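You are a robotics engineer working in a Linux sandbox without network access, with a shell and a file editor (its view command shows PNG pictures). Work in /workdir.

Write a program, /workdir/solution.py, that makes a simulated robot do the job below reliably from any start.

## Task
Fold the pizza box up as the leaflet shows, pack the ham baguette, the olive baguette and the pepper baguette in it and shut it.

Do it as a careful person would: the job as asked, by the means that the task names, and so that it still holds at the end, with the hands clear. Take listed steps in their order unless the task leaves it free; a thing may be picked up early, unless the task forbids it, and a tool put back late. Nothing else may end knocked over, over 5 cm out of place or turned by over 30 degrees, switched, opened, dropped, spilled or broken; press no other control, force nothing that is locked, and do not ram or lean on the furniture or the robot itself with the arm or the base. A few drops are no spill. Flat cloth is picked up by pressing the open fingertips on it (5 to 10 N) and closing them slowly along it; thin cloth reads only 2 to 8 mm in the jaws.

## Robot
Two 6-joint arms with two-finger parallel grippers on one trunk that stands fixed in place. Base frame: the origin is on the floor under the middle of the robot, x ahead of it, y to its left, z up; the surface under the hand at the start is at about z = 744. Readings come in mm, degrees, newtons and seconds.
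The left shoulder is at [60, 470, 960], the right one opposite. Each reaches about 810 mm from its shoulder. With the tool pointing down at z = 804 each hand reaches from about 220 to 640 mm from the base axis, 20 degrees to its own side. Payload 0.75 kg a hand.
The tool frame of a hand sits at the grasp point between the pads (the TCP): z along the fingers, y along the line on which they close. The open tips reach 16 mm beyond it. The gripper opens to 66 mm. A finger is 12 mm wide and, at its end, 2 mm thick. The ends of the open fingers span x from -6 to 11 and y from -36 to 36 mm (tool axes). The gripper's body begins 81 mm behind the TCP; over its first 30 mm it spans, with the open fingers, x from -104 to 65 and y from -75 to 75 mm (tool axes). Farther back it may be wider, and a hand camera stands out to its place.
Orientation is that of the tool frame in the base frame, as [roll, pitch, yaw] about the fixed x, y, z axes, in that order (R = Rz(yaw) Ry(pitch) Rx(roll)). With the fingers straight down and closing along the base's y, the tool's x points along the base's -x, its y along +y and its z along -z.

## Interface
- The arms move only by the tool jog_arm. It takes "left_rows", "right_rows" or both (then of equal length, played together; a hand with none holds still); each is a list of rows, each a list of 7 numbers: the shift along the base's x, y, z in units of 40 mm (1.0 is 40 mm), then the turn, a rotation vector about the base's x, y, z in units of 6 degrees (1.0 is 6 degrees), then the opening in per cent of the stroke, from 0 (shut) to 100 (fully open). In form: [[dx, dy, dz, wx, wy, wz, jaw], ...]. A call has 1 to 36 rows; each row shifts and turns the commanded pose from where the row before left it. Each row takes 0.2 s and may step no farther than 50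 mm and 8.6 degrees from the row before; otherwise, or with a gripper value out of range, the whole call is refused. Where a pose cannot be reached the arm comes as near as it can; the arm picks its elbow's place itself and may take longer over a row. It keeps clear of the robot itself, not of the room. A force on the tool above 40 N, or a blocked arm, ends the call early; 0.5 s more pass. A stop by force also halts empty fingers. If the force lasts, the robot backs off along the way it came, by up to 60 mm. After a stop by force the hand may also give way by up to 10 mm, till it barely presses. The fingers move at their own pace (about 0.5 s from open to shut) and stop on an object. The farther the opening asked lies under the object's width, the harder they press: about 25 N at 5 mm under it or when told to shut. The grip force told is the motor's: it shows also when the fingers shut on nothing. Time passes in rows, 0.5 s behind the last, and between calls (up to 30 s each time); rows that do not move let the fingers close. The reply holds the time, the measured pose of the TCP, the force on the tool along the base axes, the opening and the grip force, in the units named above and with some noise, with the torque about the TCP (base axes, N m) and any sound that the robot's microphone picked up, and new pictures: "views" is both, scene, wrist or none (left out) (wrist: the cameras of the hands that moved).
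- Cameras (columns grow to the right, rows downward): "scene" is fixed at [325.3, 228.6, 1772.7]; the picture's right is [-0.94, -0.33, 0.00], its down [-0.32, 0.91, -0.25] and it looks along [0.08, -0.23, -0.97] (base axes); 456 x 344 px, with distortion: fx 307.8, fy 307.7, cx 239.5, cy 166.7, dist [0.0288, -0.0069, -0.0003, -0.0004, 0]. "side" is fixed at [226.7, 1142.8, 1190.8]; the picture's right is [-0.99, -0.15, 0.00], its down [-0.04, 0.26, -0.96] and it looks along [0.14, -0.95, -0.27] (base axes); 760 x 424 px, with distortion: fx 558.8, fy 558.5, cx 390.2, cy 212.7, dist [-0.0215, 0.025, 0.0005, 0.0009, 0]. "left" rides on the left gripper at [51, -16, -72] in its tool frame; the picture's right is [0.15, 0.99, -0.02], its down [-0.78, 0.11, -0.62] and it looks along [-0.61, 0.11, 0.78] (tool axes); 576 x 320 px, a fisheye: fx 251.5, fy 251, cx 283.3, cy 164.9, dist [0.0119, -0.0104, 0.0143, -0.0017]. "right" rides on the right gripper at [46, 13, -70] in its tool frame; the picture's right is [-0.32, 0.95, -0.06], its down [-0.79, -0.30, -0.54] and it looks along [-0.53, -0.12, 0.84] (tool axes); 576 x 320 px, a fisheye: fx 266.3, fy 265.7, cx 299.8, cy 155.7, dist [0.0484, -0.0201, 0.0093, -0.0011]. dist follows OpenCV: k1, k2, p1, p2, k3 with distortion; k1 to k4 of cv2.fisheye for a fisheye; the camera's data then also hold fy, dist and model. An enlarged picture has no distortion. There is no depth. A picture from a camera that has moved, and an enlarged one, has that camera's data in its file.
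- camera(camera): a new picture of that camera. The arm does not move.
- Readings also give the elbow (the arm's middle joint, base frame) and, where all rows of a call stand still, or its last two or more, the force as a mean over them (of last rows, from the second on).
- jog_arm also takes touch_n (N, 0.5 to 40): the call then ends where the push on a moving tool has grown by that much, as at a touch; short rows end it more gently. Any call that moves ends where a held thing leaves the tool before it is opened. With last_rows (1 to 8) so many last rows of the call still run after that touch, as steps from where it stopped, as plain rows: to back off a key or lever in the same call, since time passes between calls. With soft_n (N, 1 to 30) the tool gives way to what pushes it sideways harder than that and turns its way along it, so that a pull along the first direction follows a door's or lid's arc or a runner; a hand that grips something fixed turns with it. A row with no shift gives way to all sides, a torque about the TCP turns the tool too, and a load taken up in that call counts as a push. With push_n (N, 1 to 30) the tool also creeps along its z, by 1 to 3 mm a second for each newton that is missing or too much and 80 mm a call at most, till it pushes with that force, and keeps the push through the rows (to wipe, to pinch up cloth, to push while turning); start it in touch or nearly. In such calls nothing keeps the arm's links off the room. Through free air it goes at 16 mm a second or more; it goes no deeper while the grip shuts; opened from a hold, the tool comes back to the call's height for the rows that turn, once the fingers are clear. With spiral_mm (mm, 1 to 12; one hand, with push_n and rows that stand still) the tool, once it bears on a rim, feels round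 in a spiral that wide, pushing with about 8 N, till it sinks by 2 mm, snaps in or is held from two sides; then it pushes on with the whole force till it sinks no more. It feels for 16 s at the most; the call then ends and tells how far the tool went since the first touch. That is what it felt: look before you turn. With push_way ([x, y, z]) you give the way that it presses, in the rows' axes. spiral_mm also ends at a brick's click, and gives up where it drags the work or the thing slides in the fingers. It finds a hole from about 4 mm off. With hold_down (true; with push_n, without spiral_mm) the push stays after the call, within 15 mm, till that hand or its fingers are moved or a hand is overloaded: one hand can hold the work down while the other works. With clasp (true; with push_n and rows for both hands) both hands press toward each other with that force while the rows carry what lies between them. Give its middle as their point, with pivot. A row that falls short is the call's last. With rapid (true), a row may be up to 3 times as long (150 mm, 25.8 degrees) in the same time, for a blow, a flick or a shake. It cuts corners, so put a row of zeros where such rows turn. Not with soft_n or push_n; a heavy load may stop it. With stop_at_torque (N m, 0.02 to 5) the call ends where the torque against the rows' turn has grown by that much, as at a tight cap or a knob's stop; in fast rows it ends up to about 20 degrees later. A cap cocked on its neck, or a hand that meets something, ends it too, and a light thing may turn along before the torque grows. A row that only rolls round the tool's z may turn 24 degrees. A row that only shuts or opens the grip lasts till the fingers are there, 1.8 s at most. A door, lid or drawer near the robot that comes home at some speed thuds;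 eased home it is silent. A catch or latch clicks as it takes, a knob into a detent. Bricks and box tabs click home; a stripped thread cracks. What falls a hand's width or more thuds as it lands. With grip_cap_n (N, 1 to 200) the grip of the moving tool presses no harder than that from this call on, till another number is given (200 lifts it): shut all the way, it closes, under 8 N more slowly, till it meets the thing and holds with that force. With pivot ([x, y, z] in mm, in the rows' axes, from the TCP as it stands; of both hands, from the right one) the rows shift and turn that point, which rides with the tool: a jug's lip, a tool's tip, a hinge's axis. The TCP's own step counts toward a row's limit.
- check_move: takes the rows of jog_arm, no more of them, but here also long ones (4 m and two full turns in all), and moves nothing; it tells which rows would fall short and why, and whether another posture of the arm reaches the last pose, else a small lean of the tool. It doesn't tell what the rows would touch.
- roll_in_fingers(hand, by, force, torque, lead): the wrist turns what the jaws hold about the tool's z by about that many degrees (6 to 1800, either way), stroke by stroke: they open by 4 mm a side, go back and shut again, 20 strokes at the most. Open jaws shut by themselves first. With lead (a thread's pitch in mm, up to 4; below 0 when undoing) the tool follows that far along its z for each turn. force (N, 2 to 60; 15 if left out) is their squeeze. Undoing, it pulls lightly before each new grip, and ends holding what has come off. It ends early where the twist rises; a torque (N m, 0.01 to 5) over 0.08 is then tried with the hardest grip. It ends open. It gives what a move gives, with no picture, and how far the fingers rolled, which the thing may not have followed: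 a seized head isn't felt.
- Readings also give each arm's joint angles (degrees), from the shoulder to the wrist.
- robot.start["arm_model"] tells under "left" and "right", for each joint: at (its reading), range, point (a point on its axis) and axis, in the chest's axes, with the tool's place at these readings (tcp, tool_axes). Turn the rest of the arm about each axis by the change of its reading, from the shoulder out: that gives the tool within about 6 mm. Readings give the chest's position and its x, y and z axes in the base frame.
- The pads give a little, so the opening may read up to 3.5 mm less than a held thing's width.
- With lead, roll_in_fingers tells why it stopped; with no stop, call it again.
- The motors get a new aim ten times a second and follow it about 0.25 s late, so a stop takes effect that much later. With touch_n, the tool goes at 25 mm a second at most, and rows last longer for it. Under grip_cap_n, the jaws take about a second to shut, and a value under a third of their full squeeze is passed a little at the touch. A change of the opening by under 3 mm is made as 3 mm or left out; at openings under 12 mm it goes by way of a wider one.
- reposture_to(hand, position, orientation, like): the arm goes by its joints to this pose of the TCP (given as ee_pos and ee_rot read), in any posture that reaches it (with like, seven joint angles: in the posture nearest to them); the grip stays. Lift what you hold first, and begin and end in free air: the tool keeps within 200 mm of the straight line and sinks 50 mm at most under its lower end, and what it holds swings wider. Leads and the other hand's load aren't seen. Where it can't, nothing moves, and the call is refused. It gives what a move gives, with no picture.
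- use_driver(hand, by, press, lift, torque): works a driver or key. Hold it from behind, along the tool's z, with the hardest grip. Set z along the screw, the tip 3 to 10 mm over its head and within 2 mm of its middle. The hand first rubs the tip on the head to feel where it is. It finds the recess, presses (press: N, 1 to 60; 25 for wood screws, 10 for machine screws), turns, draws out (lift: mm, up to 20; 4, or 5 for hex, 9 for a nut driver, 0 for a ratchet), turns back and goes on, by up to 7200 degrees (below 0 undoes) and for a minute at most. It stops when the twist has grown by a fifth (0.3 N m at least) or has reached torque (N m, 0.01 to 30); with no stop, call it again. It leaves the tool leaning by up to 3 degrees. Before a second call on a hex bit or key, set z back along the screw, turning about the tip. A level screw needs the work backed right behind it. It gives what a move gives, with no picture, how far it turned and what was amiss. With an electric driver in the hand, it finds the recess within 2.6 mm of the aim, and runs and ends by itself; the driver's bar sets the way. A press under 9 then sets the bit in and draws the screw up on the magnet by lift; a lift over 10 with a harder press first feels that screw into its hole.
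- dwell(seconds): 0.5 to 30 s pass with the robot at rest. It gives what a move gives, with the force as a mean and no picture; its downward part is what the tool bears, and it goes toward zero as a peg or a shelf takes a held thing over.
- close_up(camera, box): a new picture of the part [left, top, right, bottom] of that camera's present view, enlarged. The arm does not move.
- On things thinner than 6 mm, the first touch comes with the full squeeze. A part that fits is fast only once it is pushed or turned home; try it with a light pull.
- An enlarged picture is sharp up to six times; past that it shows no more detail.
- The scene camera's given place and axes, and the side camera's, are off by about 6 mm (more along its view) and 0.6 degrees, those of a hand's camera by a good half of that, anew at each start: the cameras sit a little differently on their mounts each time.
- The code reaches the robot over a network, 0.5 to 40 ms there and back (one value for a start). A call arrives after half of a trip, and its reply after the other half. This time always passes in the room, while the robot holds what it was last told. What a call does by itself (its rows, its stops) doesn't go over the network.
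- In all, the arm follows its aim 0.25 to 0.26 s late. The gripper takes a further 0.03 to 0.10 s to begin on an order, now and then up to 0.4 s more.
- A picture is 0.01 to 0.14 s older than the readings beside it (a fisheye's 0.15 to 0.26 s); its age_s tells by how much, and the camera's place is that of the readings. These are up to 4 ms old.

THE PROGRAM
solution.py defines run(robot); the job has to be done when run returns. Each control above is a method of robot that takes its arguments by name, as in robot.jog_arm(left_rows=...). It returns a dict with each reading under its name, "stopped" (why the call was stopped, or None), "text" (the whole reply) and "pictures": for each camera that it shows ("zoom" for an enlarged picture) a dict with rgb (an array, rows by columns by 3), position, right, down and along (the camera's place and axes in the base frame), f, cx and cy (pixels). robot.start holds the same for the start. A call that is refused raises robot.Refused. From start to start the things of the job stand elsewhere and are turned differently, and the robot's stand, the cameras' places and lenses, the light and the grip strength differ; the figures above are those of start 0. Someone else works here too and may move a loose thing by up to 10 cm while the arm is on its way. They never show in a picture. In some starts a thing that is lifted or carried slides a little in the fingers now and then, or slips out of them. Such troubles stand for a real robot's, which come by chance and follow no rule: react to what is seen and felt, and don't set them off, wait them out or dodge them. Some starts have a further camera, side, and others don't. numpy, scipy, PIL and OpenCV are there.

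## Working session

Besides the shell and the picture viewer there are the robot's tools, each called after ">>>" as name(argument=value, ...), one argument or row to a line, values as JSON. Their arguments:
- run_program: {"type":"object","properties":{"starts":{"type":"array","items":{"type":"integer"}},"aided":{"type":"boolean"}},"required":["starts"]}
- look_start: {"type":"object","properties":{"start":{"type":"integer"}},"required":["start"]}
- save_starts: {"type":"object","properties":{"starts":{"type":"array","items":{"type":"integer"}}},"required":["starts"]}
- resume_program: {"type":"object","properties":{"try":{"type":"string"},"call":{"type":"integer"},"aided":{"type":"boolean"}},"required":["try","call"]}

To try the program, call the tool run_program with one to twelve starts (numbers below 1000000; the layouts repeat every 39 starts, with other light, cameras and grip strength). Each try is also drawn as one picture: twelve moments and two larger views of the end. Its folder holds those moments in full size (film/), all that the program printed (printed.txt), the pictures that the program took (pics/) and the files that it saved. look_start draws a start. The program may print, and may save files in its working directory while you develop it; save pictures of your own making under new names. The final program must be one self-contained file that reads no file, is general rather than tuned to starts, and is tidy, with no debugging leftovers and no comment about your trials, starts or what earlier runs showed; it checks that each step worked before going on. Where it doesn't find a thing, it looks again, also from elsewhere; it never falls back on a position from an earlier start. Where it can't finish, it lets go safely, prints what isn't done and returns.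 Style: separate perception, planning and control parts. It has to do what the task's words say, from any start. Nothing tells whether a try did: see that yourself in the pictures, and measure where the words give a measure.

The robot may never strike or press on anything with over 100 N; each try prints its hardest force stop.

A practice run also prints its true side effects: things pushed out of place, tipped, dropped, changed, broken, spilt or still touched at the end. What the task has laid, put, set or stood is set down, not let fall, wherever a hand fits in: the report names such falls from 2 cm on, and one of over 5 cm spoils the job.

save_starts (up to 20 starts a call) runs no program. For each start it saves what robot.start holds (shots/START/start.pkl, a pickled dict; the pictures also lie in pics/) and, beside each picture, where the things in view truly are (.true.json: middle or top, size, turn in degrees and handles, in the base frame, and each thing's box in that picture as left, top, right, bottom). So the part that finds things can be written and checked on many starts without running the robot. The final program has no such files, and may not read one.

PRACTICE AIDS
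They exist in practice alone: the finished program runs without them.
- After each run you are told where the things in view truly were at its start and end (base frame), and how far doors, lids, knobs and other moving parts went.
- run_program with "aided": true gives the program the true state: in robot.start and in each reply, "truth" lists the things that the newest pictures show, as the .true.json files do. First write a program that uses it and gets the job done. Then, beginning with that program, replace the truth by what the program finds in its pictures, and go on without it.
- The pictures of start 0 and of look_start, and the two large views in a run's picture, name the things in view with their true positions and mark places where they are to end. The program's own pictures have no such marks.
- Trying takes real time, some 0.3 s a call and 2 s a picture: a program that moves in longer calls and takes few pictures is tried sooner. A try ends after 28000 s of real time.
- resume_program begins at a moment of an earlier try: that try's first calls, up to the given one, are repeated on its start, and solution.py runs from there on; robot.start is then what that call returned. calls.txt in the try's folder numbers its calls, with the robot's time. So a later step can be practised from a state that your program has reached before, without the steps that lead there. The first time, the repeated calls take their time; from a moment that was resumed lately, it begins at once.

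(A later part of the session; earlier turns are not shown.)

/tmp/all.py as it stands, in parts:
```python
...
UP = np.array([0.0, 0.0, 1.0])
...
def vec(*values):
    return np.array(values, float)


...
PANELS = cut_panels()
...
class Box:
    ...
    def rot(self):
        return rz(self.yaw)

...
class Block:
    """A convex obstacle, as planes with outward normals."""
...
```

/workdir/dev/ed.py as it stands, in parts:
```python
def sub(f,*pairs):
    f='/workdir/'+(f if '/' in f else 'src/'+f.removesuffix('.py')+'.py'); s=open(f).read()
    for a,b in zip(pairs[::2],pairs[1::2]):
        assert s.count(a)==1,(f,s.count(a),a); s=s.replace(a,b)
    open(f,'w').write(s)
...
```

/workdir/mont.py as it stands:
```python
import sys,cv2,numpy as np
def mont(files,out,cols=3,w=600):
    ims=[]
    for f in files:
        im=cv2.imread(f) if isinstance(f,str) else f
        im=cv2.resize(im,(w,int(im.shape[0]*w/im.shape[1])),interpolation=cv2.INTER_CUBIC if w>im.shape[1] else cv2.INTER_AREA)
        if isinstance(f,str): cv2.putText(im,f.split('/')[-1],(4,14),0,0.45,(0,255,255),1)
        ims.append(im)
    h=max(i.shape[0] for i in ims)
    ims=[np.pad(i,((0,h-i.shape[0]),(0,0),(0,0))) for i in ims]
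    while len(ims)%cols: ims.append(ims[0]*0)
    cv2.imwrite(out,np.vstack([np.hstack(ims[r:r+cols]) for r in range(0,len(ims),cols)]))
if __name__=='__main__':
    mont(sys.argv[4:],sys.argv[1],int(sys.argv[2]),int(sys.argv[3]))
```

```bash
cd /workdir && cat src/g_job.py
```

```text
# ======================================================================================
# The job
# ======================================================================================

HOLD = 22.0
GENTLE_GRIP = 4.0
TRIES = 8
SLOTS = {"ham": 52.0, "olive": -4.0, "pepper": -60.0}
LOCKED = {"far": 90, "near": 90, "far front ear": 90, "near front ear": 90, "front": 90, "rim": 80, "inner": 99}
SHUT = {"back": 89, "lid": 91, "flap": 87, "far wing": 90, "near wing": 90, "far back ear": 90, "near back ear": 90}


class Job:
    def __init__(self, robot):
        self.rig = Rig(robot)
        self.eyes = Eyes(self.rig)
        self.room, self.on_table, self.surveyed = None, [], False
        self.loaves, self.packed, self.covered = {}, set(), False
        self.whim = 0.0  # how far chance may sway the choice of a stroke
        self.brush = 0.0  # by how many mm loose things may be brushed, where there is no other way

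    @property
    def box(self):
        return self.eyes.tracker.box

    # ---- looking

    def survey(self):
        """Find the blank and the other things, and learn the cameras' colours and the arms' errors from the blank."""
        eyes = self.eyes
        first = [eyes.view(hand, self.rig.robot.start["pictures"][hand]) for hand in HANDS if not self.room]
        self.look_round()
        for view in (eyes.take("scene"), *first):
            if eyes.update([view]):
                eyes.learn_colours(view)
        for views in self.looks_at([self.box.at(0, y) for y in (-230, -80, 70)], 5):
            eyes.learn_colours(views[-1])
        self.on_table, self.loaves = [], {}
        self.look_round()
        self.surveyed = True

    def looks_at(self, targets, count):
        """Look at targets from so many places with each hand, giving the views from one place after another."""
        for hand, arm in self.rig.arms.items():
            for q in most_varied(viewpoints(arm.chain, self.room, self.box, targets, (90, 170)), arm.q, count):
                with suppress(NoWay):
                    self.go({hand: q})
                    yield self.look([hand])

    def look(self, hands=HANDS):
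        self.rig.call("dwell", seconds=0.5)
        views = [self.eyes.close_up(self.box.surface()), *map(self.eyes.take, hands)]
        if not self.eyes.update(views):
            raise Trouble("the box is not as it was")
        return views

    def look_round(self):
        """Swing the arms aside and find everything, wherever it may be."""
        eyes = self.eyes
        for outwards in (15, 35, -5):
            if self.room:
                self.go({hand: parked(hand, outwards) for hand in HANDS})
            else:
                self.rig.swing(outwards)
            if (eyes.tracker and eyes.update([eyes.close_up(self.box.surface())])) or eyes.find_box():
                expected = {name: self.box.at(0, SLOTS[name]) if name in self.packed else loaf
                            for name, loaf in self.loaves.items()}
                found = eyes.find_room(expected, 0 if self.covered else len(SLOTS))
                if found:
                    return self.furnish(*found)
        raise Trouble("the box, the leaflet and the three baguettes are not all in sight")

    def furnish(self, leaflet, tray, loaves):
        """Make the planner's room from the things found. The table reaches at least as far as things lay on it."""
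        def block(pose, size, slanted=False):
            return upright_block(vec(*pose[:2], self.box.origin[2]), pose[3], size - self.brush * vec(2, 2, 0), slanted)

        outside = [loaf for loaf in loaves.values() if np.abs(self.box.local(loaf[:3])).max() > 96]
        self.on_table = self.on_table or [self.box.surface(), posed(rectangle(tray[1]), tray[0]),
                                          posed(rectangle(LEAFLET)[[0, 2]], leaflet)]
        self.loaves = loaves
        self.room = Room([*platform_blocks(self.box.origin[2]), block(leaflet, LEAFLET, slanted=True)],
                         [block(*tray), *(block(loaf, LOAF + 12 * UP) for loaf in outside)],
                         hull_block(np.concatenate(self.on_table)))

    def inspect(self, *earlier):
        """Measure the creases that were worked on, looking from elsewhere till the first of them shows clearly."""
        eyes, views = self.eyes, self.look()
        if eyes.unsure:
            name, seen = next(iter(eyes.unsure)), [*earlier, *views]
            middle = self.box.place(name, PANELS[name][3].mean(0))
            others = self.looks_at([middle], 3)
            while name not in eyes.find_folds(seen, eyes.unsure) and (more := next(others, None)):
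                views = more
                seen += more
            eyes.unsure = {}
            eyes.update(views)

    def recover(self):
        """After any trouble: draw the hands back, and see how things stand."""
        self.rig.let_go(*(arm for arm in self.rig.arms.values() if arm.at_work))
        self.look_round()
        if self.eyes.unsure:
            self.inspect()

    # ---- getting ready for a stroke

    def go(self, goals):
        """Take hands to their goals; one that has none keeps out of the way."""
        self.rig.travel(self.room, self.box, {hand: goals.get(hand, parked(hand)) for hand in HANDS})

    def plan(self, choose):
        """The plan that `choose` makes with a planner; the box is first slid elsewhere if that helps much."""
        def best(fineness):
            places = fineness and places_within_sliding(self.box, self.room, fineness)
            return choose(Planner(self.rig.chains, self.room, self.box, places, self.whim))

        for good_enough in (3.2, 5, 8, 12, np.inf):
            here = best(0)
            if here.cost <= good_enough:
                break
            self.look_round()
            elsewhere = best(1)
            if elsewhere.cost > 6:
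                elsewhere = min(elsewhere, best(3))
            if not elsewhere.cost < min(here.cost - 0.5, 0.85 * here.cost):
                break
            self.slide(elsewhere.box)
        if not np.isfinite(here.cost):
            self.brush = min(self.brush + 5, 15)
            raise Trouble("the hands find no room")
        return here

    def slide(self, goal):
        """Slide the box over the table, by a wall or, while it is flat, under two fingertips."""
        def stages(box):
            return [Box(box.origin + t * (goal.origin - box.origin) * (1, 1, 0), box.yaw + t * (goal.yaw - box.yaw), box.folds)
                    for t in np.linspace(0, 1, 4)]

        hand, hold = Planner(self.rig.chains, self.room, self.box, dict.fromkeys(stages(self.box), 0.0), self.whim).for_sliding()
        self.go({hand: lifted(in_base_frame(hold.keys, self.box)[0], 45)})
        self.look([hand])
        arm, keys = self.rig.arms[hand], [in_base_frame(hold.keys, stage)[0] for stage in stages(self.box)]
        if self.box.standing():
            self.rig.follow(arm, [keys[0], *(replace(key, gap=0.0, step=10) for key in keys)])
        else:
            self.rig.press(arm, keys[0], 16)
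            pull = arm.push + 7 * unit(keys[-1].tip - keys[0].tip)
            self.rig.follow(arm, [lifted(key, arm.aim.tip[2] - key.tip[2], push=pull, step=6) for key in keys])
        self.rig.let_go(arm)
        self.eyes.tracker.assume(Tracker.PLACE, (*goal.origin[:2], goal.yaw), (10, 10, 4))
        self.look([hand])

    # ---- folding

    def fold(self, make_strokes, make_holds, panels):
        """Fold whichever of the panels is the easiest to get at, while the other hand holds the box."""
        plan = self.plan(lambda planner: min(planner.with_holder(make_strokes(self.box.at_origin(), panel), make_holds)
                                             for panel in panels))
        worker, holder = (self.rig.arms[hand] for hand in plan.hands)
        keys, (hold,) = (in_base_frame(stroke.keys, self.box) for stroke in plan.strokes)
        self.go({holder.name: lifted(hold, 45), worker.name: keys[0]})
        self.look()
        keys, (hold,) = (in_base_frame(stroke.keys, self.box) for stroke in plan.strokes)
        if hold.mark == "grip":
            grip = replace(hold, gap=0.0)
            self.rig.follow(holder, [hold, grip, grip, grip, replace(grip, push=-12 * UP)])
        else:
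            self.rig.press(holder, hold, HOLD)
        self.eyes.expect(plan.strokes[0])
        self.run_keys(worker, keys, holder)
        self.rig.let_go(holder)
        self.inspect()

    def run_keys(self, worker, keys, holder):
        """Go through keys, halting at marked ones: to take up where a touch was, to set a crease, to seat the tabs."""
        placed, done, shift, sink = [], 0, np.zeros(3), 0.0
        for key in keys:
            level = key.push * (1, 1, 0)
            placed.append(replace(key, tip=key.tip + shift - sink * np.linalg.norm(level) * UP))
            if key.mark or key is keys[-1]:
                self.rig.follow(worker, placed[done:], holder)
                for passed in placed[done:]:
                    self.eyes.tracker.assume_folds(passed.folds)
                done = len(placed)
                self.note(key, worker)
            if key.mark == "edge":
                sink = self.keep_down(worker, holder, *placed[-2:]) / np.linalg.norm(level)
            if key.mark in ("table", "edge"):
                way = UP if key.mark == "table" else unit(level)
                shift += way * np.clip(way @ (worker.pose[0] - placed[-1].tip), -8, 7)
            if key.mark == "crease":
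                self.rig.reach(worker)
            if key.mark in ("crease", "set"):
                self.rig.call("dwell", seconds=5)
            if key.mark == "tabs":
                self.seat_tabs(worker, holder)

    def keep_down(self, worker, holder, beside, against):
        """If a fingertip rides up as it pushes on an edge, set it on again and aim lower; returns how much lower."""
        depth = 0.0
        for _ in range(3):
            rise = worker.pose[0][2] - against.tip[2]
            if rise > 1:
                depth += rise + 1
                self.rig.follow(worker, [lifted(beside, 5), beside, replace(against, tip=against.tip - depth * UP)], holder)
        return depth

    def seat_tabs(self, worker, holder):
        """Squeeze the double wall shut, then hold it lightly so that the tabs can drop into their slots."""
        grip = worker.aim
        for push in ((0, 0, 5), (0, 6, 5), (0, 12, 5), (0, 12, -8), (0, 18, 5)):
            if worker.width > 10:
                self.rig.follow(worker, [replace(grip, push=self.box.rot @ push)] * 4, holder)
                self.note(grip, worker)
        for squeeze, tilt in ((10, 0), (9, 4), (7, 4), (7, 0), (6, 6)):
            if self.rig.clicks < 2:
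                key = replace(grip, rot=turn(tilt * self.box.rot[:, 0]) @ grip.rot, push=-8 * UP)
                self.rig.follow(worker, [key] * 10, holder, grip_cap_n=squeeze)
                self.note(grip, worker)
        self.rig.follow(worker, [replace(grip, gap=16.0)], holder, grip_cap_n=200)
        if self.rig.clicks >= 2:
            self.eyes.tracker.locked, self.eyes.unsure = LOCKED, {}

    # ---- packing

    def lies_packed(self, name):
        x, y, _ = self.box.local(posed(loaf_outline(*LOAF[:2]), self.loaves[name])).T
        return np.abs(x).max() < 80 and y.max() < 88 and np.abs(y - SLOTS[name]).max() < LOAF[1] / 2 + 14

    def pack(self, name):
        """Lay a baguette in its place in the box; it is put back if the box has gone meanwhile."""
        plan = self.plan(lambda planner: planner.for_packing(self.loaves[name], SLOTS[name]))
        (hand,), (stroke,), loaf = plan.hands, plan.strokes, self.loaves[name]
        arm, (hover, *keys, _, _) = self.rig.arms[hand], in_base_frame(stroke.keys, plan.box)
        self.go({hand: hover})
        self.rig.call("dwell", seconds=0.5)
        seen = self.eyes.find_loaf(hand, loaf)
        if seen is None:
            raise Trouble("it is not where it was")
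        rot = rz(seen[3] - loaf[3])
        keys[:3] = [replace(key, tip=seen[:3] + rot @ (key.tip - loaf[:3]), rot=rot @ key.rot) for key in keys[:3]]
        way = [replace(key, gap=0.0) for key in keys[1:]]
        self.rig.follow(arm, keys[:2])
        for ease in (0, 3, 6):
            if arm.width > 54:
                self.rig.follow(arm, [lifted(way[0], ease, step=25)] * 3, grip_cap_n=GENTLE_GRIP)
        self.note(way[0], arm)
        if not 25 < arm.width < 56:
            raise Trouble("the jaws have missed it")
        self.rig.follow(arm, way[1:], carrying=True)
        try:
            self.look([hand])
        except Trouble:
            self.rig.follow(arm, way[::-1], carrying=True)
            raise
        above, down, away = in_base_frame(stroke.keys[-3:], self.box)
        self.rig.follow(arm, [replace(above, gap=0.0), lifted(down, -2, gap=0.0, step=6)], carrying=True)
        self.note(down, arm)
        loose = replace(arm.aim, gap=arm.width + 10)
        self.rig.follow(arm, [loose, loose, loose, replace(away, gap=loose.gap)])
        self.packed.add(name)
        self.look_round()

    # ---- shutting

    def is_shut(self):
        return not self.eyes.unsure and self.box.folds["back"] + self.box.folds["lid"] > 173.5

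    def shut(self):
        """The hands take turns: each goes on till it holds the box or the lid for the other."""
        def go_on(arm, keys):
            count = [*(key.mark for key in keys), "over"].index("over") + 1
            self.run_keys(arm, keys[:count], left if arm is right else right)
            del keys[:count]

        left, right = self.rig.arms.values()
        parts = stop_strokes(), swing_strokes(self.box.at_origin()), tuck_strokes(self.box.at_origin())
        plan = self.plan(lambda planner: planner.in_turn(parts, ("left", "right", "left")))
        self.go({hand: in_base_frame(stroke.keys, self.box)[0] for hand, stroke in zip(HANDS, plan.strokes)})
        self.look()
        stop, swing, tuck = (in_base_frame(stroke.keys, self.box) for stroke in plan.strokes)
        self.eyes.expect(*plan.strokes[1:])
        self.covered = True
        for arm, keys in ((left, stop), (right, swing), (left, stop)):
            go_on(arm, keys)
        self.rig.travel(self.room, self.box, {"left": tuck.pop(0)})
        for arm, keys in ((left, tuck), (right, swing), (left, tuck), (right, swing)):
            go_on(arm, keys)
        self.eyes.tracker.assume_folds(SHUT)
        from_near = [views[-1] for views in self.looks_at([self.box.at(0, 80, 45)], 2)]
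        self.go({})
        self.inspect(*from_near)

    # ---- the steps

    def steps(self):
        """What is to be done, in order: each step's name, a test of whether it is done, and a try at it."""
        def folding(name, make_strokes, panels, enough):
            def left():
                return [panel for panel in panels if self.box.folds[panel] < enough]

            return name, lambda: not left(), lambda: self.fold(make_strokes, hold_strokes, left())

        def packing(name):
            return f"packing the {name} baguette", lambda: self.lies_packed(name), lambda: self.pack(name)

        return [("finding the things", lambda: self.surveyed, self.survey),
                folding("raising the sides", side_strokes, ("near", "far"), 66),
                folding("turning the front ears in", ear_strokes, ("near front ear", "far front ear"), 52),
                folding("raising the front wall", front_strokes, ("front",), 25),
                ("locking the front wall", lambda: self.eyes.tracker.locked, lambda: self.fold(roll_strokes, side_holds, ["inner"])),
                folding("turning the back ears in", ear_strokes, ("near back ear", "far back ear"), 72),
                folding("raising the back wall", back_strokes, ("back",), 20),
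                folding("turning the wings in", wing_strokes, ("near wing", "far wing"), 45),
                folding("creasing the wings", pinch_strokes, ("near wing", "far wing"), 84),
                folding("turning the flap in", flap_strokes, ("flap",), 36),
                *map(packing, SLOTS),
                ("shutting the box", self.is_shut, self.shut)]

    def achieve(self, name, done, attempt):
        """Try at a step till it is seen to be done; later tries differ from the first ones."""
        upset, self.brush = False, 0.0
        for count in range(TRIES + 1):
            try:
                if upset:
                    self.recover()
                self.whim, upset = 1.0 * (upset or count > 1), False
                if done():
                    return
                if count < TRIES:
                    attempt()
            except (Trouble, self.rig.robot.Refused) as trouble:
                print(f"Trouble in {name}: {trouble}")
                upset = True
        raise Trouble("it does not come right")

    def give_up(self):
        """Let go and draw back, as far as that can be done."""
        with suppress(Trouble, self.rig.robot.Refused):
            self.rig.let_go(*(arm for arm in self.rig.arms.values() if arm.at_work))
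            if self.room:
                self.go({})


def run(robot):
    job = Job(robot)
    steps = job.steps()
    try:
        while steps:
            job.achieve(*steps[0])
            del steps[0]
        print("The box is folded, packed and shut.")
    except (Trouble, robot.Refused) as trouble:
        print(f"Not done: {', '.join(name for name, _, _ in steps)} ({trouble}).")
        job.give_up()
```

```bash
cd /workdir && ls shots/6/pics shots/4/pics && cat > /tmp/a.py <<'E'
from mont import mont
import glob
mont(['shots/6/pics/000_scene.png','shots/4/pics/000_scene.png','shots/0/pics/000_side.png','shots/34/pics/000_scene.png'],'/tmp/m.png',2,760)
E
./py /tmp/a.py; cat dev/dry.py | head -80
```

```text
shots/4/pics:
000_left.json
000_left.png
000_left.true.json
000_right.json
000_right.png
000_right.true.json
000_scene.json
000_scene.png
000_scene.true.json
000_side.json
000_side.png
000_side.true.json

shots/6/pics:
000_left.json
000_left.png
000_left.true.json
000_right.json
000_right.png
000_right.true.json
000_scene.json
000_scene.png
000_scene.true.json
000_side.json
000_side.png
000_side.true.json
# kinematic dry run of solution.py with perception stubbed: catches reach errors and typos
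import sys,os,pickle,numpy as np,time
from dev.u import start,truth,boxpose
n=int(sys.argv[1]) if len(sys.argv)>1 else 12
os.makedirs(f'/tmp/dry/{n}',exist_ok=True); src=open(os.environ.get('SOL','/workdir/solution.py')).read(); os.chdir(f'/tmp/dry/{n}')
exec(compile(src,'/workdir/solution.py','exec'))
T=[0]; TR=truth(n%39)
for k,v in pickle.load(open('/workdir/dev/rooms.pkl','rb'))[n%39].items(): TR.setdefault(k,v)
EXTRA.update(TR); O,A=boxpose(TR); O=O-1.6*UP
class Fake:
    class Refused(Exception): pass
    def __init__(s): s.start=start(n%39)
    def __getattr__(s,k):
        def f(**kw):
            T[0]+=kw.get('seconds',0)+(k=='jog_arm')*(.5+.2*len(kw.get('left_rows',kw.get('right_rows',[]))))
            return dict(text='',time=T[0],stopped=None,pictures=dict(PICS,zoom=PICS['scene']))
        return f
PICS=start(n%39)['pictures']
_play=Rig.play
def play(self,paths,**kw):
    kw.pop('free',None); _play(self,paths,**kw)
    for a in paths: a.q_read=a.q_aim.copy(); a.width=44 if kw.get('grip_cap_n')==GENTLE_GRIP or kw.get('carrying') else a.gap
Rig.play=play
MAX={}
_rk=Job.run_keys
def rk(self,w,keys,*a):
    _rk(self,w,keys,*a)
    for k in keys:
        for p,v in k.folds.items(): MAX[p]=max(MAX.get(p,0),v)
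    TF.update({p:90 if p in('front','rim','inner') and 'inner' in MAX else 35 if p=='back' else -1 if p=='lid' else .57*v for p,v in MAX.items()})
    if 'inner' in MAX: TF.update({p:89 for p in('far','near','far front ear','near front ear')})
Job.run_keys=rk; Job.note=lambda *a:None
def upd(self,views,*a,**k):
    self.tracker.assume_folds(SHUT if MAX.get('lid',0)>85 else TF)
    return True
def fb(self):
    self.tracker=self.tracker or Tracker(self.rig.chains,[*O,np.degrees(A)]); return True
P4=lambda k,z:vec(*TR[k]['centre'][:2],O[2]+z,TR[k]['yaw'])
Eyes.update=upd; Eyes.find_box=fb; Eyes.learn_colours=lambda *a:None; Eyes.take=Eyes.close_up=lambda s,*a:s.rig.call('camera') and None
Eyes.find_room=lambda s,e,c:(P4('leaflet',0),(P4('baking tray',0),vec(*TR['baking tray']['size'][:2],28)),{k:vec(*JOB[0].box.at(0,SLOTS[k],16),JOB[0].box.yaw) if k in JOB[0].packed else P4(k+' baguette',16) for k in SLOTS})
Eyes.find_folds=lambda s,v,n:list(PANELS); Eyes.find_loaf=lambda s,h,l:l
_st=Job.seat_tabs
def st(self,*a): self.rig.clicks=2; _st(self,*a)
Job.seat_tabs=st
def snap(*a,**k): pass
def savelog(): pass
def jobstate(): pass
if os.path.exists('/workdir/dev/dry_more.py'): exec(open('/workdir/dev/dry_more.py').read())
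try: run(Fake())
finally: builtins.print(open('out.txt').read(),end='')
builtins.print('dry end',n,len(LOG),'calls',round(T[0]),'s; cpu',round(time.process_time()))
```

View /tmp/m.png

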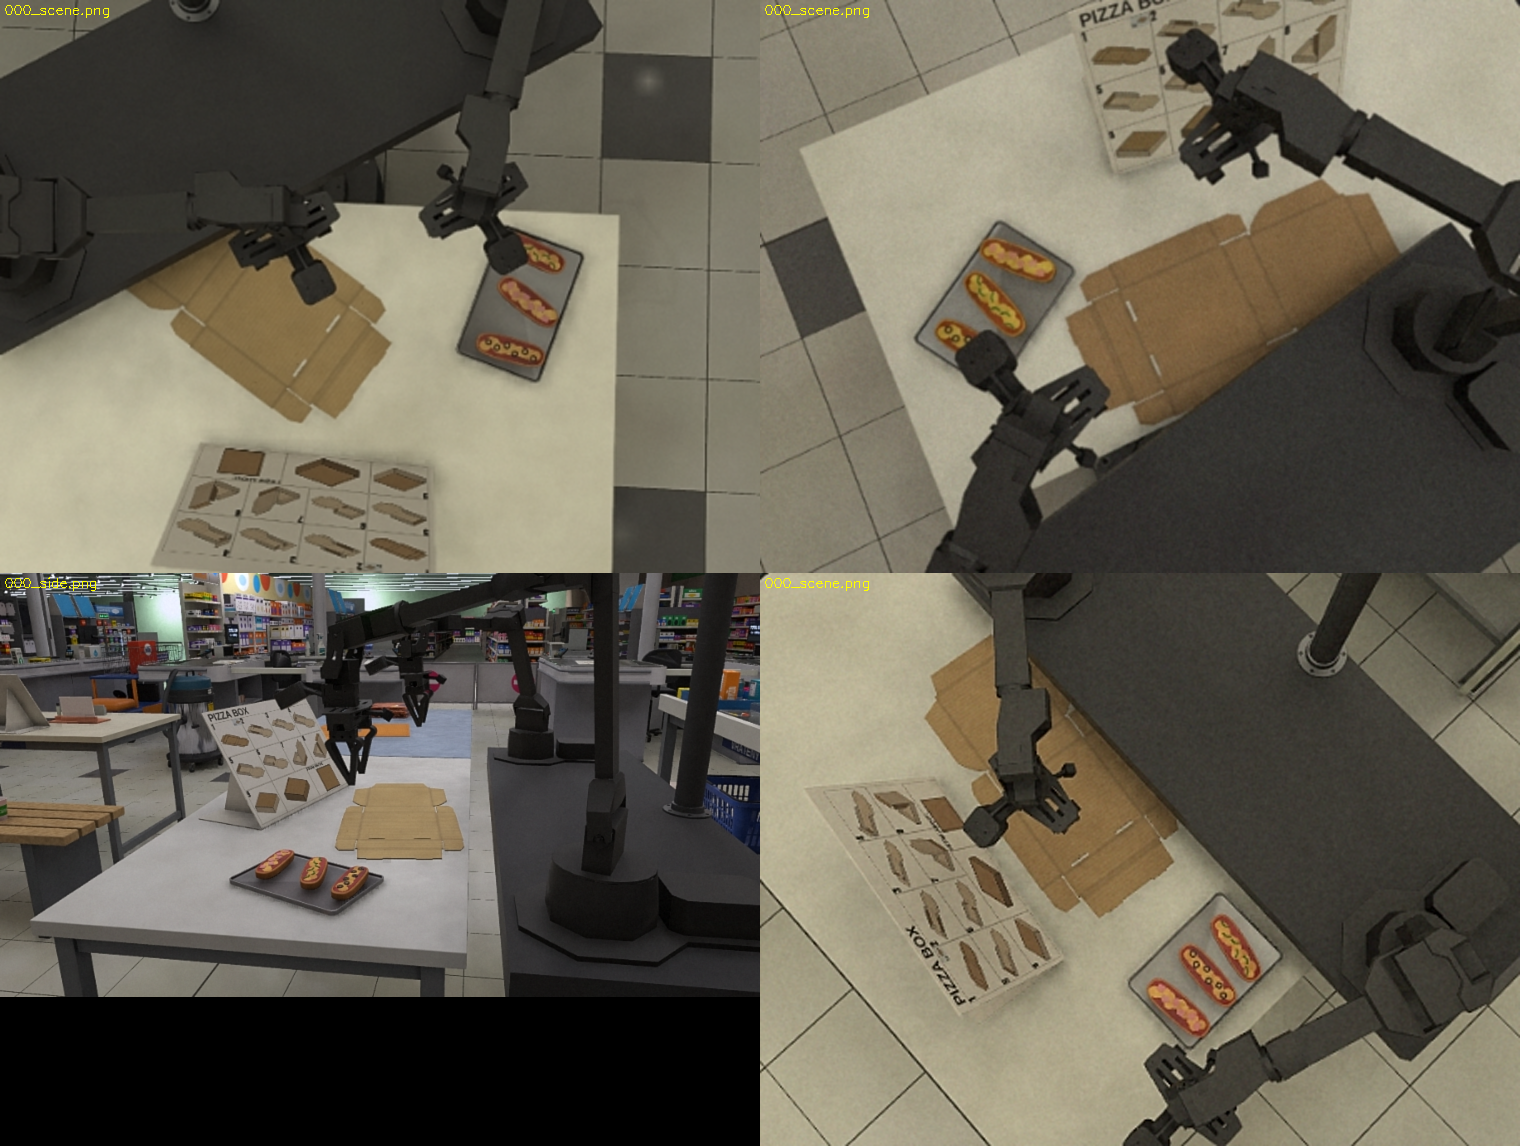

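```bash
cd /workdir && cat dev/ed.py && python3 - <<'E'
import sys; sys.path.insert(0,'/workdir')
from dev.ed import sub
sub('b_box','''    """The robot's platform, with the margin that it keeps from it; flat card fits a little way under its front."""
    return [Block([(1, 0, 0), UP, -UP], [vec(180, 0, 0), 845 * UP, (table_height + 12) * UP]),
            Block([(1, 0, 0), UP], [vec(100, 0, 0), 845 * UP])]''','''    """The robot's slab, under which flat card fits, and its column; both with the margin that it keeps from them."""
    return [Block([(1, 0, 0), UP, -UP], [(180, 0, 0), 845 * UP, (table_height + 12) * UP]),
            Block([(1, 0, 0), (1, 1, 0), (1, -1, 0), UP], [(100, 0, 0), (100, 190, 0), (100, -190, 0), 845 * UP])]''')
sub('b_box','''        return np.asarray(points, float) @ rot.T + shift


    def crease''','''        return np.asarray(points, float) @ rot.T + shift

    def crease''')
sub('c_see','for i, (name, panel) in enumerate(PANELS.items()):\n        outline = np.linspace','for name, panel in PANELS.items():\n        outline = np.linspace')
E
S=4 ./mk dev/e20.py && time ./dryall 4 34 25 20 37 13 6 32
```

```text
def sub(f,*pairs):
    f='/workdir/'+(f if '/' in f else 'src/'+f.removesuffix('.py')+'.py'); s=open(f).read()
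    for a,b in zip(pairs[::2],pairs[1::2]):
        assert s.count(a)==1,(f,s.count(a),a); s=s.replace(a,b)
    open(f,'w').write(s)
def cut(f,a,b,new):
    f='/workdir/'+(f if '/' in f else 'src/'+f.removesuffix('.py')+'.py'); s=open(f).read(); i=s.index(a); j=s.index(b,i+1) if b else len(s)
    open(f,'w').write(s[:i]+new+s[j:])
4: near:None near:None near:None near:28.3 near:None near:None near:None near:10.8 near:7.8 near:24.3 ear:8.0 ear:4.4 ear:5.4 front:2.8 ear:5.0 ear:5.0 ear:5.0 wing:3.5 in_turn:3.8 |  731 s; cpu 133
34: near:15.9 near:12.4 near:9.9 near:9.4 ear:1.5 ear:6.1 ear:4.3 ear:6.1 ear:6.1 back:3.6 wing:2.8 wing:3.0 in_turn:3.8 |  712 s; cpu 99
25: near:None near:13.1 near:10.8 near:10.4 ear:1.6 ear:4.0 ear:4.5 ear:4.0 |  685 s; cpu 86
20: near:10.2 near:9.8 near:8.6 near:8.5 ear:1.6 ear:4.0 wing:3.3 |  679 s; cpu 84
37: near:6.2 near:6.4 ear:7.5 ear:3.9 ear:7.5 ear:4.1 front:2.0 front:3.0 ear:8.7 ear:4.8 ear:8.7 ear:8.7 wing:3.8 for_packing:4.8 for_packing:4.2 in_turn:4.4 |  733 s; cpu 86
13: near:5.7 ear:7.5 ear:2.8 front:2.1 front:2.9 ear:7.9 ear:4.7 ear:7.9 ear:7.3 ear:8.2 ear:7.5 wing:3.8 for_packing:5.9 for_packing:6.8 for_packing:4.1 in_turn:4.1 |  743 s; cpu 106
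6: near:3.3 front:2.0 ear:5.0 ear:4.4 ear:5.0 back:2.5 wing:3.4 in_turn:3.8 |  705 s; cpu 87
32: near:5.2 front:2.0 front:2.7 ear:5.2 ear:4.0 ear:5.2 wing:3.5 for_packing:4.0 in_turn:4.0 |  711 s; cpu 73
real	6m54.341s
user	11m28.423s
sys	1m6.578s
```

```bash
cd /workdir && grep -v "see True" /tmp/dry/4.txt | head -40 | cut -c1-150; cat dev/why.py dev/load.py dev/top2.py
```

```text
== 0 finding the things
== 46 raising the sides
 plan near P=1 0.1s None
 plan far P=1 0.5s 0.6 [ 298. -197.] -12 right sc0.0 [114.  37.] hold [-50.  66.] [-0.2 -0.7]
 plan near P=1 0.0s None
 plan near P=402 3.6s None
 plan near P=1880 14.0s None
Trouble in raising the sides: the hands find no room
 plan near P=1 0.1s None
 plan near P=449 4.2s None
 plan near P=2061 15.6s 28.3 [ 386. -269.] -12 right sc0.5 [-113.    1.] hold [  0. 135.] [ 0.2 -0.6]
 plan near P=1 0.2s None
 plan near P=453 2.7s None
 plan near P=1731 10.3s None
Trouble in raising the sides: the hands find no room
 plan near P=1 0.2s None
 plan near P=550 3.6s None
 plan near P=1874 13.7s 10.8 [ 370. -221.] -33 left sc0.0 [-114.   76.] hold [50. 66.] [0. 0.]
 plan near P=1 0.8s 7.6 [ 370. -221.] -33 left sc0.0 [-114.   76.] hold [50. 66.] [0. 0.]
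 plan near P=408 3.9s 7.8 [ 370. -221.] -33 left sc0.0 [-114.   76.] hold [50. 66.] [0. 0.]
 plan near P=1201 6.7s 24.3 [ 386. -253.] -12 right sc0.5 [-113.    1.] hold [  0. 135.] [ 0.1 -0.7]
== 116 turning the front ears in
 plan near front ear P=1 0.2s None
 plan far front ear P=1 0.2s 6.4 [ 370. -221.] -33 right sc0.1 [ 94. 125.] hold [ 0. 96.] [ 0.6 -0.2]
 plan near front ear P=137 0.5s 8.0 [ 358. -245.] -6 right sc0.1 [-94. 125.] hold [ 25. 135.] [ 0.1 -0.7]
 plan far front ear P=137 0.7s 4.4 [ 346. -221.] -24 right sc0.1 [ 94. 125.] hold [  0. 135.] [ 0.4 -0.1]
 plan near front ear P=1 0.2s None
 plan far front ear P=1 0.3s 2.8 [ 346. -221.] -24 right sc0.1 [ 94. 125.] hold [-25. 135.] [0.5 0. ]
 plan near front ear P=1 0.2s None
 plan near front ear P=143 0.6s 5.4 [ 334. -221.] -6 right sc0.0 [-94. 125.] hold [ 25. 135.] [ 0.  -0.7]
 plan near front ear P=1 0.3s 3.9 [ 334. -221.] -6 right sc0.0 [-94. 125.] hold [ 50. 135.] [ 0.1 -0.7]
== 168 raising the front wall
 plan front P=1 0.8s 0.8 [ 334. -221.] -6 left sc0.0 [-16. 172.] hold [-25. -66.] [-0.   0.7]
== 186 locking the front wall
 plan front P=1 0.1s None
 plan front P=417 2.2s 2.8 [ 298. -125.] -6 left sc0.0 [ 15. 112.] hold [ 91.5 -60. ] [0.  0.3]
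 plan front P=1 0.2s 1.1 [ 298. -125.] -6 left sc0.0 [ 15. 112.] hold [ 91.5 -60. ] [0.  0.3]
== 221 turning the back ears in
 plan near back ear P=1 0.0s None
 plan far back ear P=1 0.3s 4.0 [ 298. -125.] -6 right sc0.1 [  94. -125.] hold [0. 0.] [ 0.1 -0.5]
exec(open('/workdir/dev/load.py').read())
np.set_printoptions(precision=0)
CH={h:Chain([60,470 if h=='left' else -470,960]) for h in HANDS}
FLAT=dict.fromkeys(PANELS,0.); SIDES=dict(FLAT,far=85,near=85)
TRAYF=dict(FLAT,**{k:89. for k in('far','near',*FRONT)}); EARS=dict(TRAYF,**{'far back ear':87,'near back ear':87}); OPEN=dict(EARS,back=35,flap=51,**{'far wing':92,'near wing':92})
ROOMS=pickle.load(open('/workdir/dev/rooms.pkl','rb'))
def box_of(n,folds=None):
    o,a=boxpose(truth(n)); return Box(o-1.6*UP,np.degrees(a),folds)
def room_of(n):
    t={**ROOMS[n],**truth(n)}; b=box_of(n); P4=lambda k,z=0:vec(*t[k]['centre'][:2],b.origin[2]+z,t[k]['yaw'])
    class E: pass
    j=Job.__new__(Job); j.eyes=E(); j.eyes.tracker=Tracker(CH,[*b.origin,b.yaw]); j.on_table=[]
    j.furnish(P4('leaflet'),(P4('baking tray'),vec(*t['baking tray']['size'][:2],28)),{k:P4(k+' baguette',16) for k in SLOTS}); j.room.loaves=j.loaves; return j.room
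def why(box,room,hand,strokes,show=None):
    P=Planner(CH,room,box); rows=[]
    for i,s in enumerate(strokes):
        tips,rots,gaps=s.poses(); q=CH[hand].solve(P.everywhere(tips)[0],box.rot@rots); pts=hand_points(tips,rots,gaps)
        sf=np.array([P.surface(k.folds) for k in s.keys]); card=np.where(sf[...,2]>CARD,hand_distance(sf,tips,rots,gaps,spared_points(s.touches)),999).min(1)
        w=box.origin+pts@box.rot.T
        rows.append((min(np.nan_to_num(np.minimum(q-JOINT_LOW,JOINT_HIGH-q),nan=-99).min(),room.clearance(w).min()-5,card.min()-3),i,np.c_[q,tips,gaps,card,pts[:,8:,2].min(1),room.clearance(w).min(1),room.inset(w[:,:4]).min(1)],posture_cost(q),P.cost(hand,s)))
    r=max(rows,key=lambda r:r[0]) if show is None else rows[show]
    print('variant',r[1],'margin',round(r[0]),r[3],r[4],'| q, tip, gap, card, floor, room, inset'); print(np.nan_to_num(r[2],nan=999).round().astype(int))
def costmap(make,folds,yaw=0,room=None,xs=range(280,481,25),ys=range(100,-251,-35),z=742,holds=hold_strokes):
    room=room or Room(platform_blocks(742),hull_block(rectangle(vec(4000,4000,0)))); st=make(Box(np.zeros(3),0,folds)); print('yaw',yaw,'y:',*ys)
    for x in xs:
        ps=[Planner(CH,room,Box(vec(x,y,z),yaw,folds)).with_holder(st,holds) for y in ys]
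        print(x,*[f'{p.cost:4.1f}{p.hands[0][0]}' if p.box else '  -  ' for p in ps])
import glob,time
from dev.u import *
exec(compile(''.join(open(f).read() for f in sorted(glob.glob('/workdir/src/[a-y]_*.py'))),'/tmp/all.py','exec'))
open('/tmp/all.py','w').write(''.join(open(f).read() for f in sorted(glob.glob('/workdir/src/[a-y]_*.py'))))
def dots(im,uv,col,k=1,r=1):
    for u in uv.reshape(-1,2):
        if np.all(np.abs(u)<5000): cv2.circle(im,tuple(int(round(v)) for v in (u+.5)*k-.5),r,col,-1)
def big(rgb,k=2): return cv2.resize(np.ascontiguousarray(rgb[:,:,::-1]),None,fx=k,fy=k,interpolation=cv2.INTER_CUBIC)
exec(open('/workdir/dev/load.py').read())
R=pickle.load(open('/workdir/dev/rooms.pkl','rb')); ims=[]
for i in map(int,sys.argv[1:]):
    s=start(i); t=truth(i); o,a=boxpose(t); k=3.
    im=rect(s['pictures']['scene'],[900,500,o[2]],[0,-k,0],[-k,0,0],430,300)
    px=lambda P:np.int32(np.c_[(500-P[:,1])/k,(900-P[:,0])/k].round())
    for n in('leaflet','baking tray'):
        l=t.get(n,R[i][n]); cv2.polylines(im,[cv2.convexHull(px(posed(rectangle(vec(*l['size'])),vec(*l['centre'],l['yaw']))))],True,(0,0,255))
    B=Box(o,np.degrees(a))
    for n,p in PANELS.items(): cv2.polylines(im,[px(B.place(n,p[3]))],True,(255,0,0))
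    cv2.polylines(im,[px(np.array([[172,500],[172,-800]]))],False,(0,255,255))
    for x in range(200,900,100):
        for y in range(-700,500,100): cv2.circle(im,tuple(px(np.array([[x,y]]))[0].tolist()),2 if y==0 or x==400 else 1,(0,255,0),-1)
    cv2.putText(im,f'{i} {o[:2].round()} {np.degrees(a):.0f}',(4,14),0,.5,(0,255,255)); ims.append(im)
mont(ims,'/tmp/m.png',3,560)
```

```bash
cd /workdir && sed -i 's/j.on_table=\[\]$/j.on_table=[]; j.brush=brush/; s/def room_of(n):/def room_of(n,brush=0):/' dev/why.py && for i in 34 25 20; do grep -v "see True" /tmp/dry/$i.txt | sed -n '3,/front ears/p' | cut -c1-150; done; ./py dev/top2.py 4 34 25 20 37 13
```

```text
 plan near P=1 0.1s None
 plan far P=1 1.0s 1.3 [ 299. -111.] -5 right sc0.2 [114.  -1.] hold [-50.  33.] [-0.2 -0.6]
 plan near P=1 0.1s None
 plan near P=210 2.1s 15.9 [359. -39.] -14 left sc0.5 [-113.   76.] hold [ 0. 33.] [-0.1  0.4]
 plan near P=2246 21.5s 12.4 [371. -55.] -11 left sc0.5 [-113.   76.] hold [ 0. 33.] [-0.1  0.4]
 plan near P=1 0.8s 8.9 [371. -55.] -11 left sc0.5 [-113.   76.] hold [ 0. 33.] [-0.2  0.4]
 plan near P=159 1.8s 9.9 [371. -55.] -11 left sc0.5 [-113.   76.] hold [ 0. 33.] [-0.2  0.4]
 plan near P=2148 23.9s 9.4 [371. -71.] -11 left sc0.5 [-113.   76.] hold [ 0. 33.] [-0.2  0.4]
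== 97 turning the front ears in
 plan near P=1 0.1s None
 plan far P=1 1.8s 2.7 [281. -31.] -5 right sc0.0 [114. -39.] hold [-50. -33.] [0. 0.]
 plan near P=1 0.1s None
 plan near P=218 1.2s None
 plan near P=1771 19.1s 13.1 [ 389. -127.] 4 left sc0.5 [-113.   76.] hold [25. 33.] [0.1 0.5]
 plan near P=1 1.3s 9.8 [ 389. -127.] 4 left sc0.5 [-113.   76.] hold [25. 33.] [0.  0.5]
 plan near P=446 5.2s 10.8 [ 389. -127.] 4 left sc0.5 [-113.   76.] hold [25. 33.] [0.  0.5]
 plan near P=2111 21.3s 10.4 [ 389. -143.] 1 left sc0.5 [-113.   76.] hold [25. 33.] [0.  0.5]
== 96 turning the front ears in
 plan near P=1 0.0s None
 plan far P=1 0.5s 3.2 [ 297. -181.] 10 right sc0.0 [114.  -1.] hold [-50.  33.] [-0.4 -0.6]
 plan near P=1 0.0s None
 plan near P=759 8.5s 10.2 [ 405. -133.] 10 right sc0.5 [-113.  -37.] hold [25. 33.] [-0.1 -0.7]
 plan near P=2153 19.2s 9.8 [ 401. -133.] 13 right sc0.5 [-113.  -37.] hold [25. 33.] [-0.1 -0.7]
 plan near P=1 0.6s 8.1 [ 401. -133.] 13 right sc0.5 [-113.  -37.] hold [25. 33.] [ 0.  -0.7]
 plan near P=469 4.7s 8.6 [ 413. -181.] 13 right sc0.5 [-113.    1.] hold [25. 66.] [ 0.  -0.7]
 plan near P=2001 17.8s 8.5 [ 417. -181.] 13 right sc0.5 [-113.    1.] hold [25. 66.] [ 0.  -0.7]
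== 97 turning the front ears in
```

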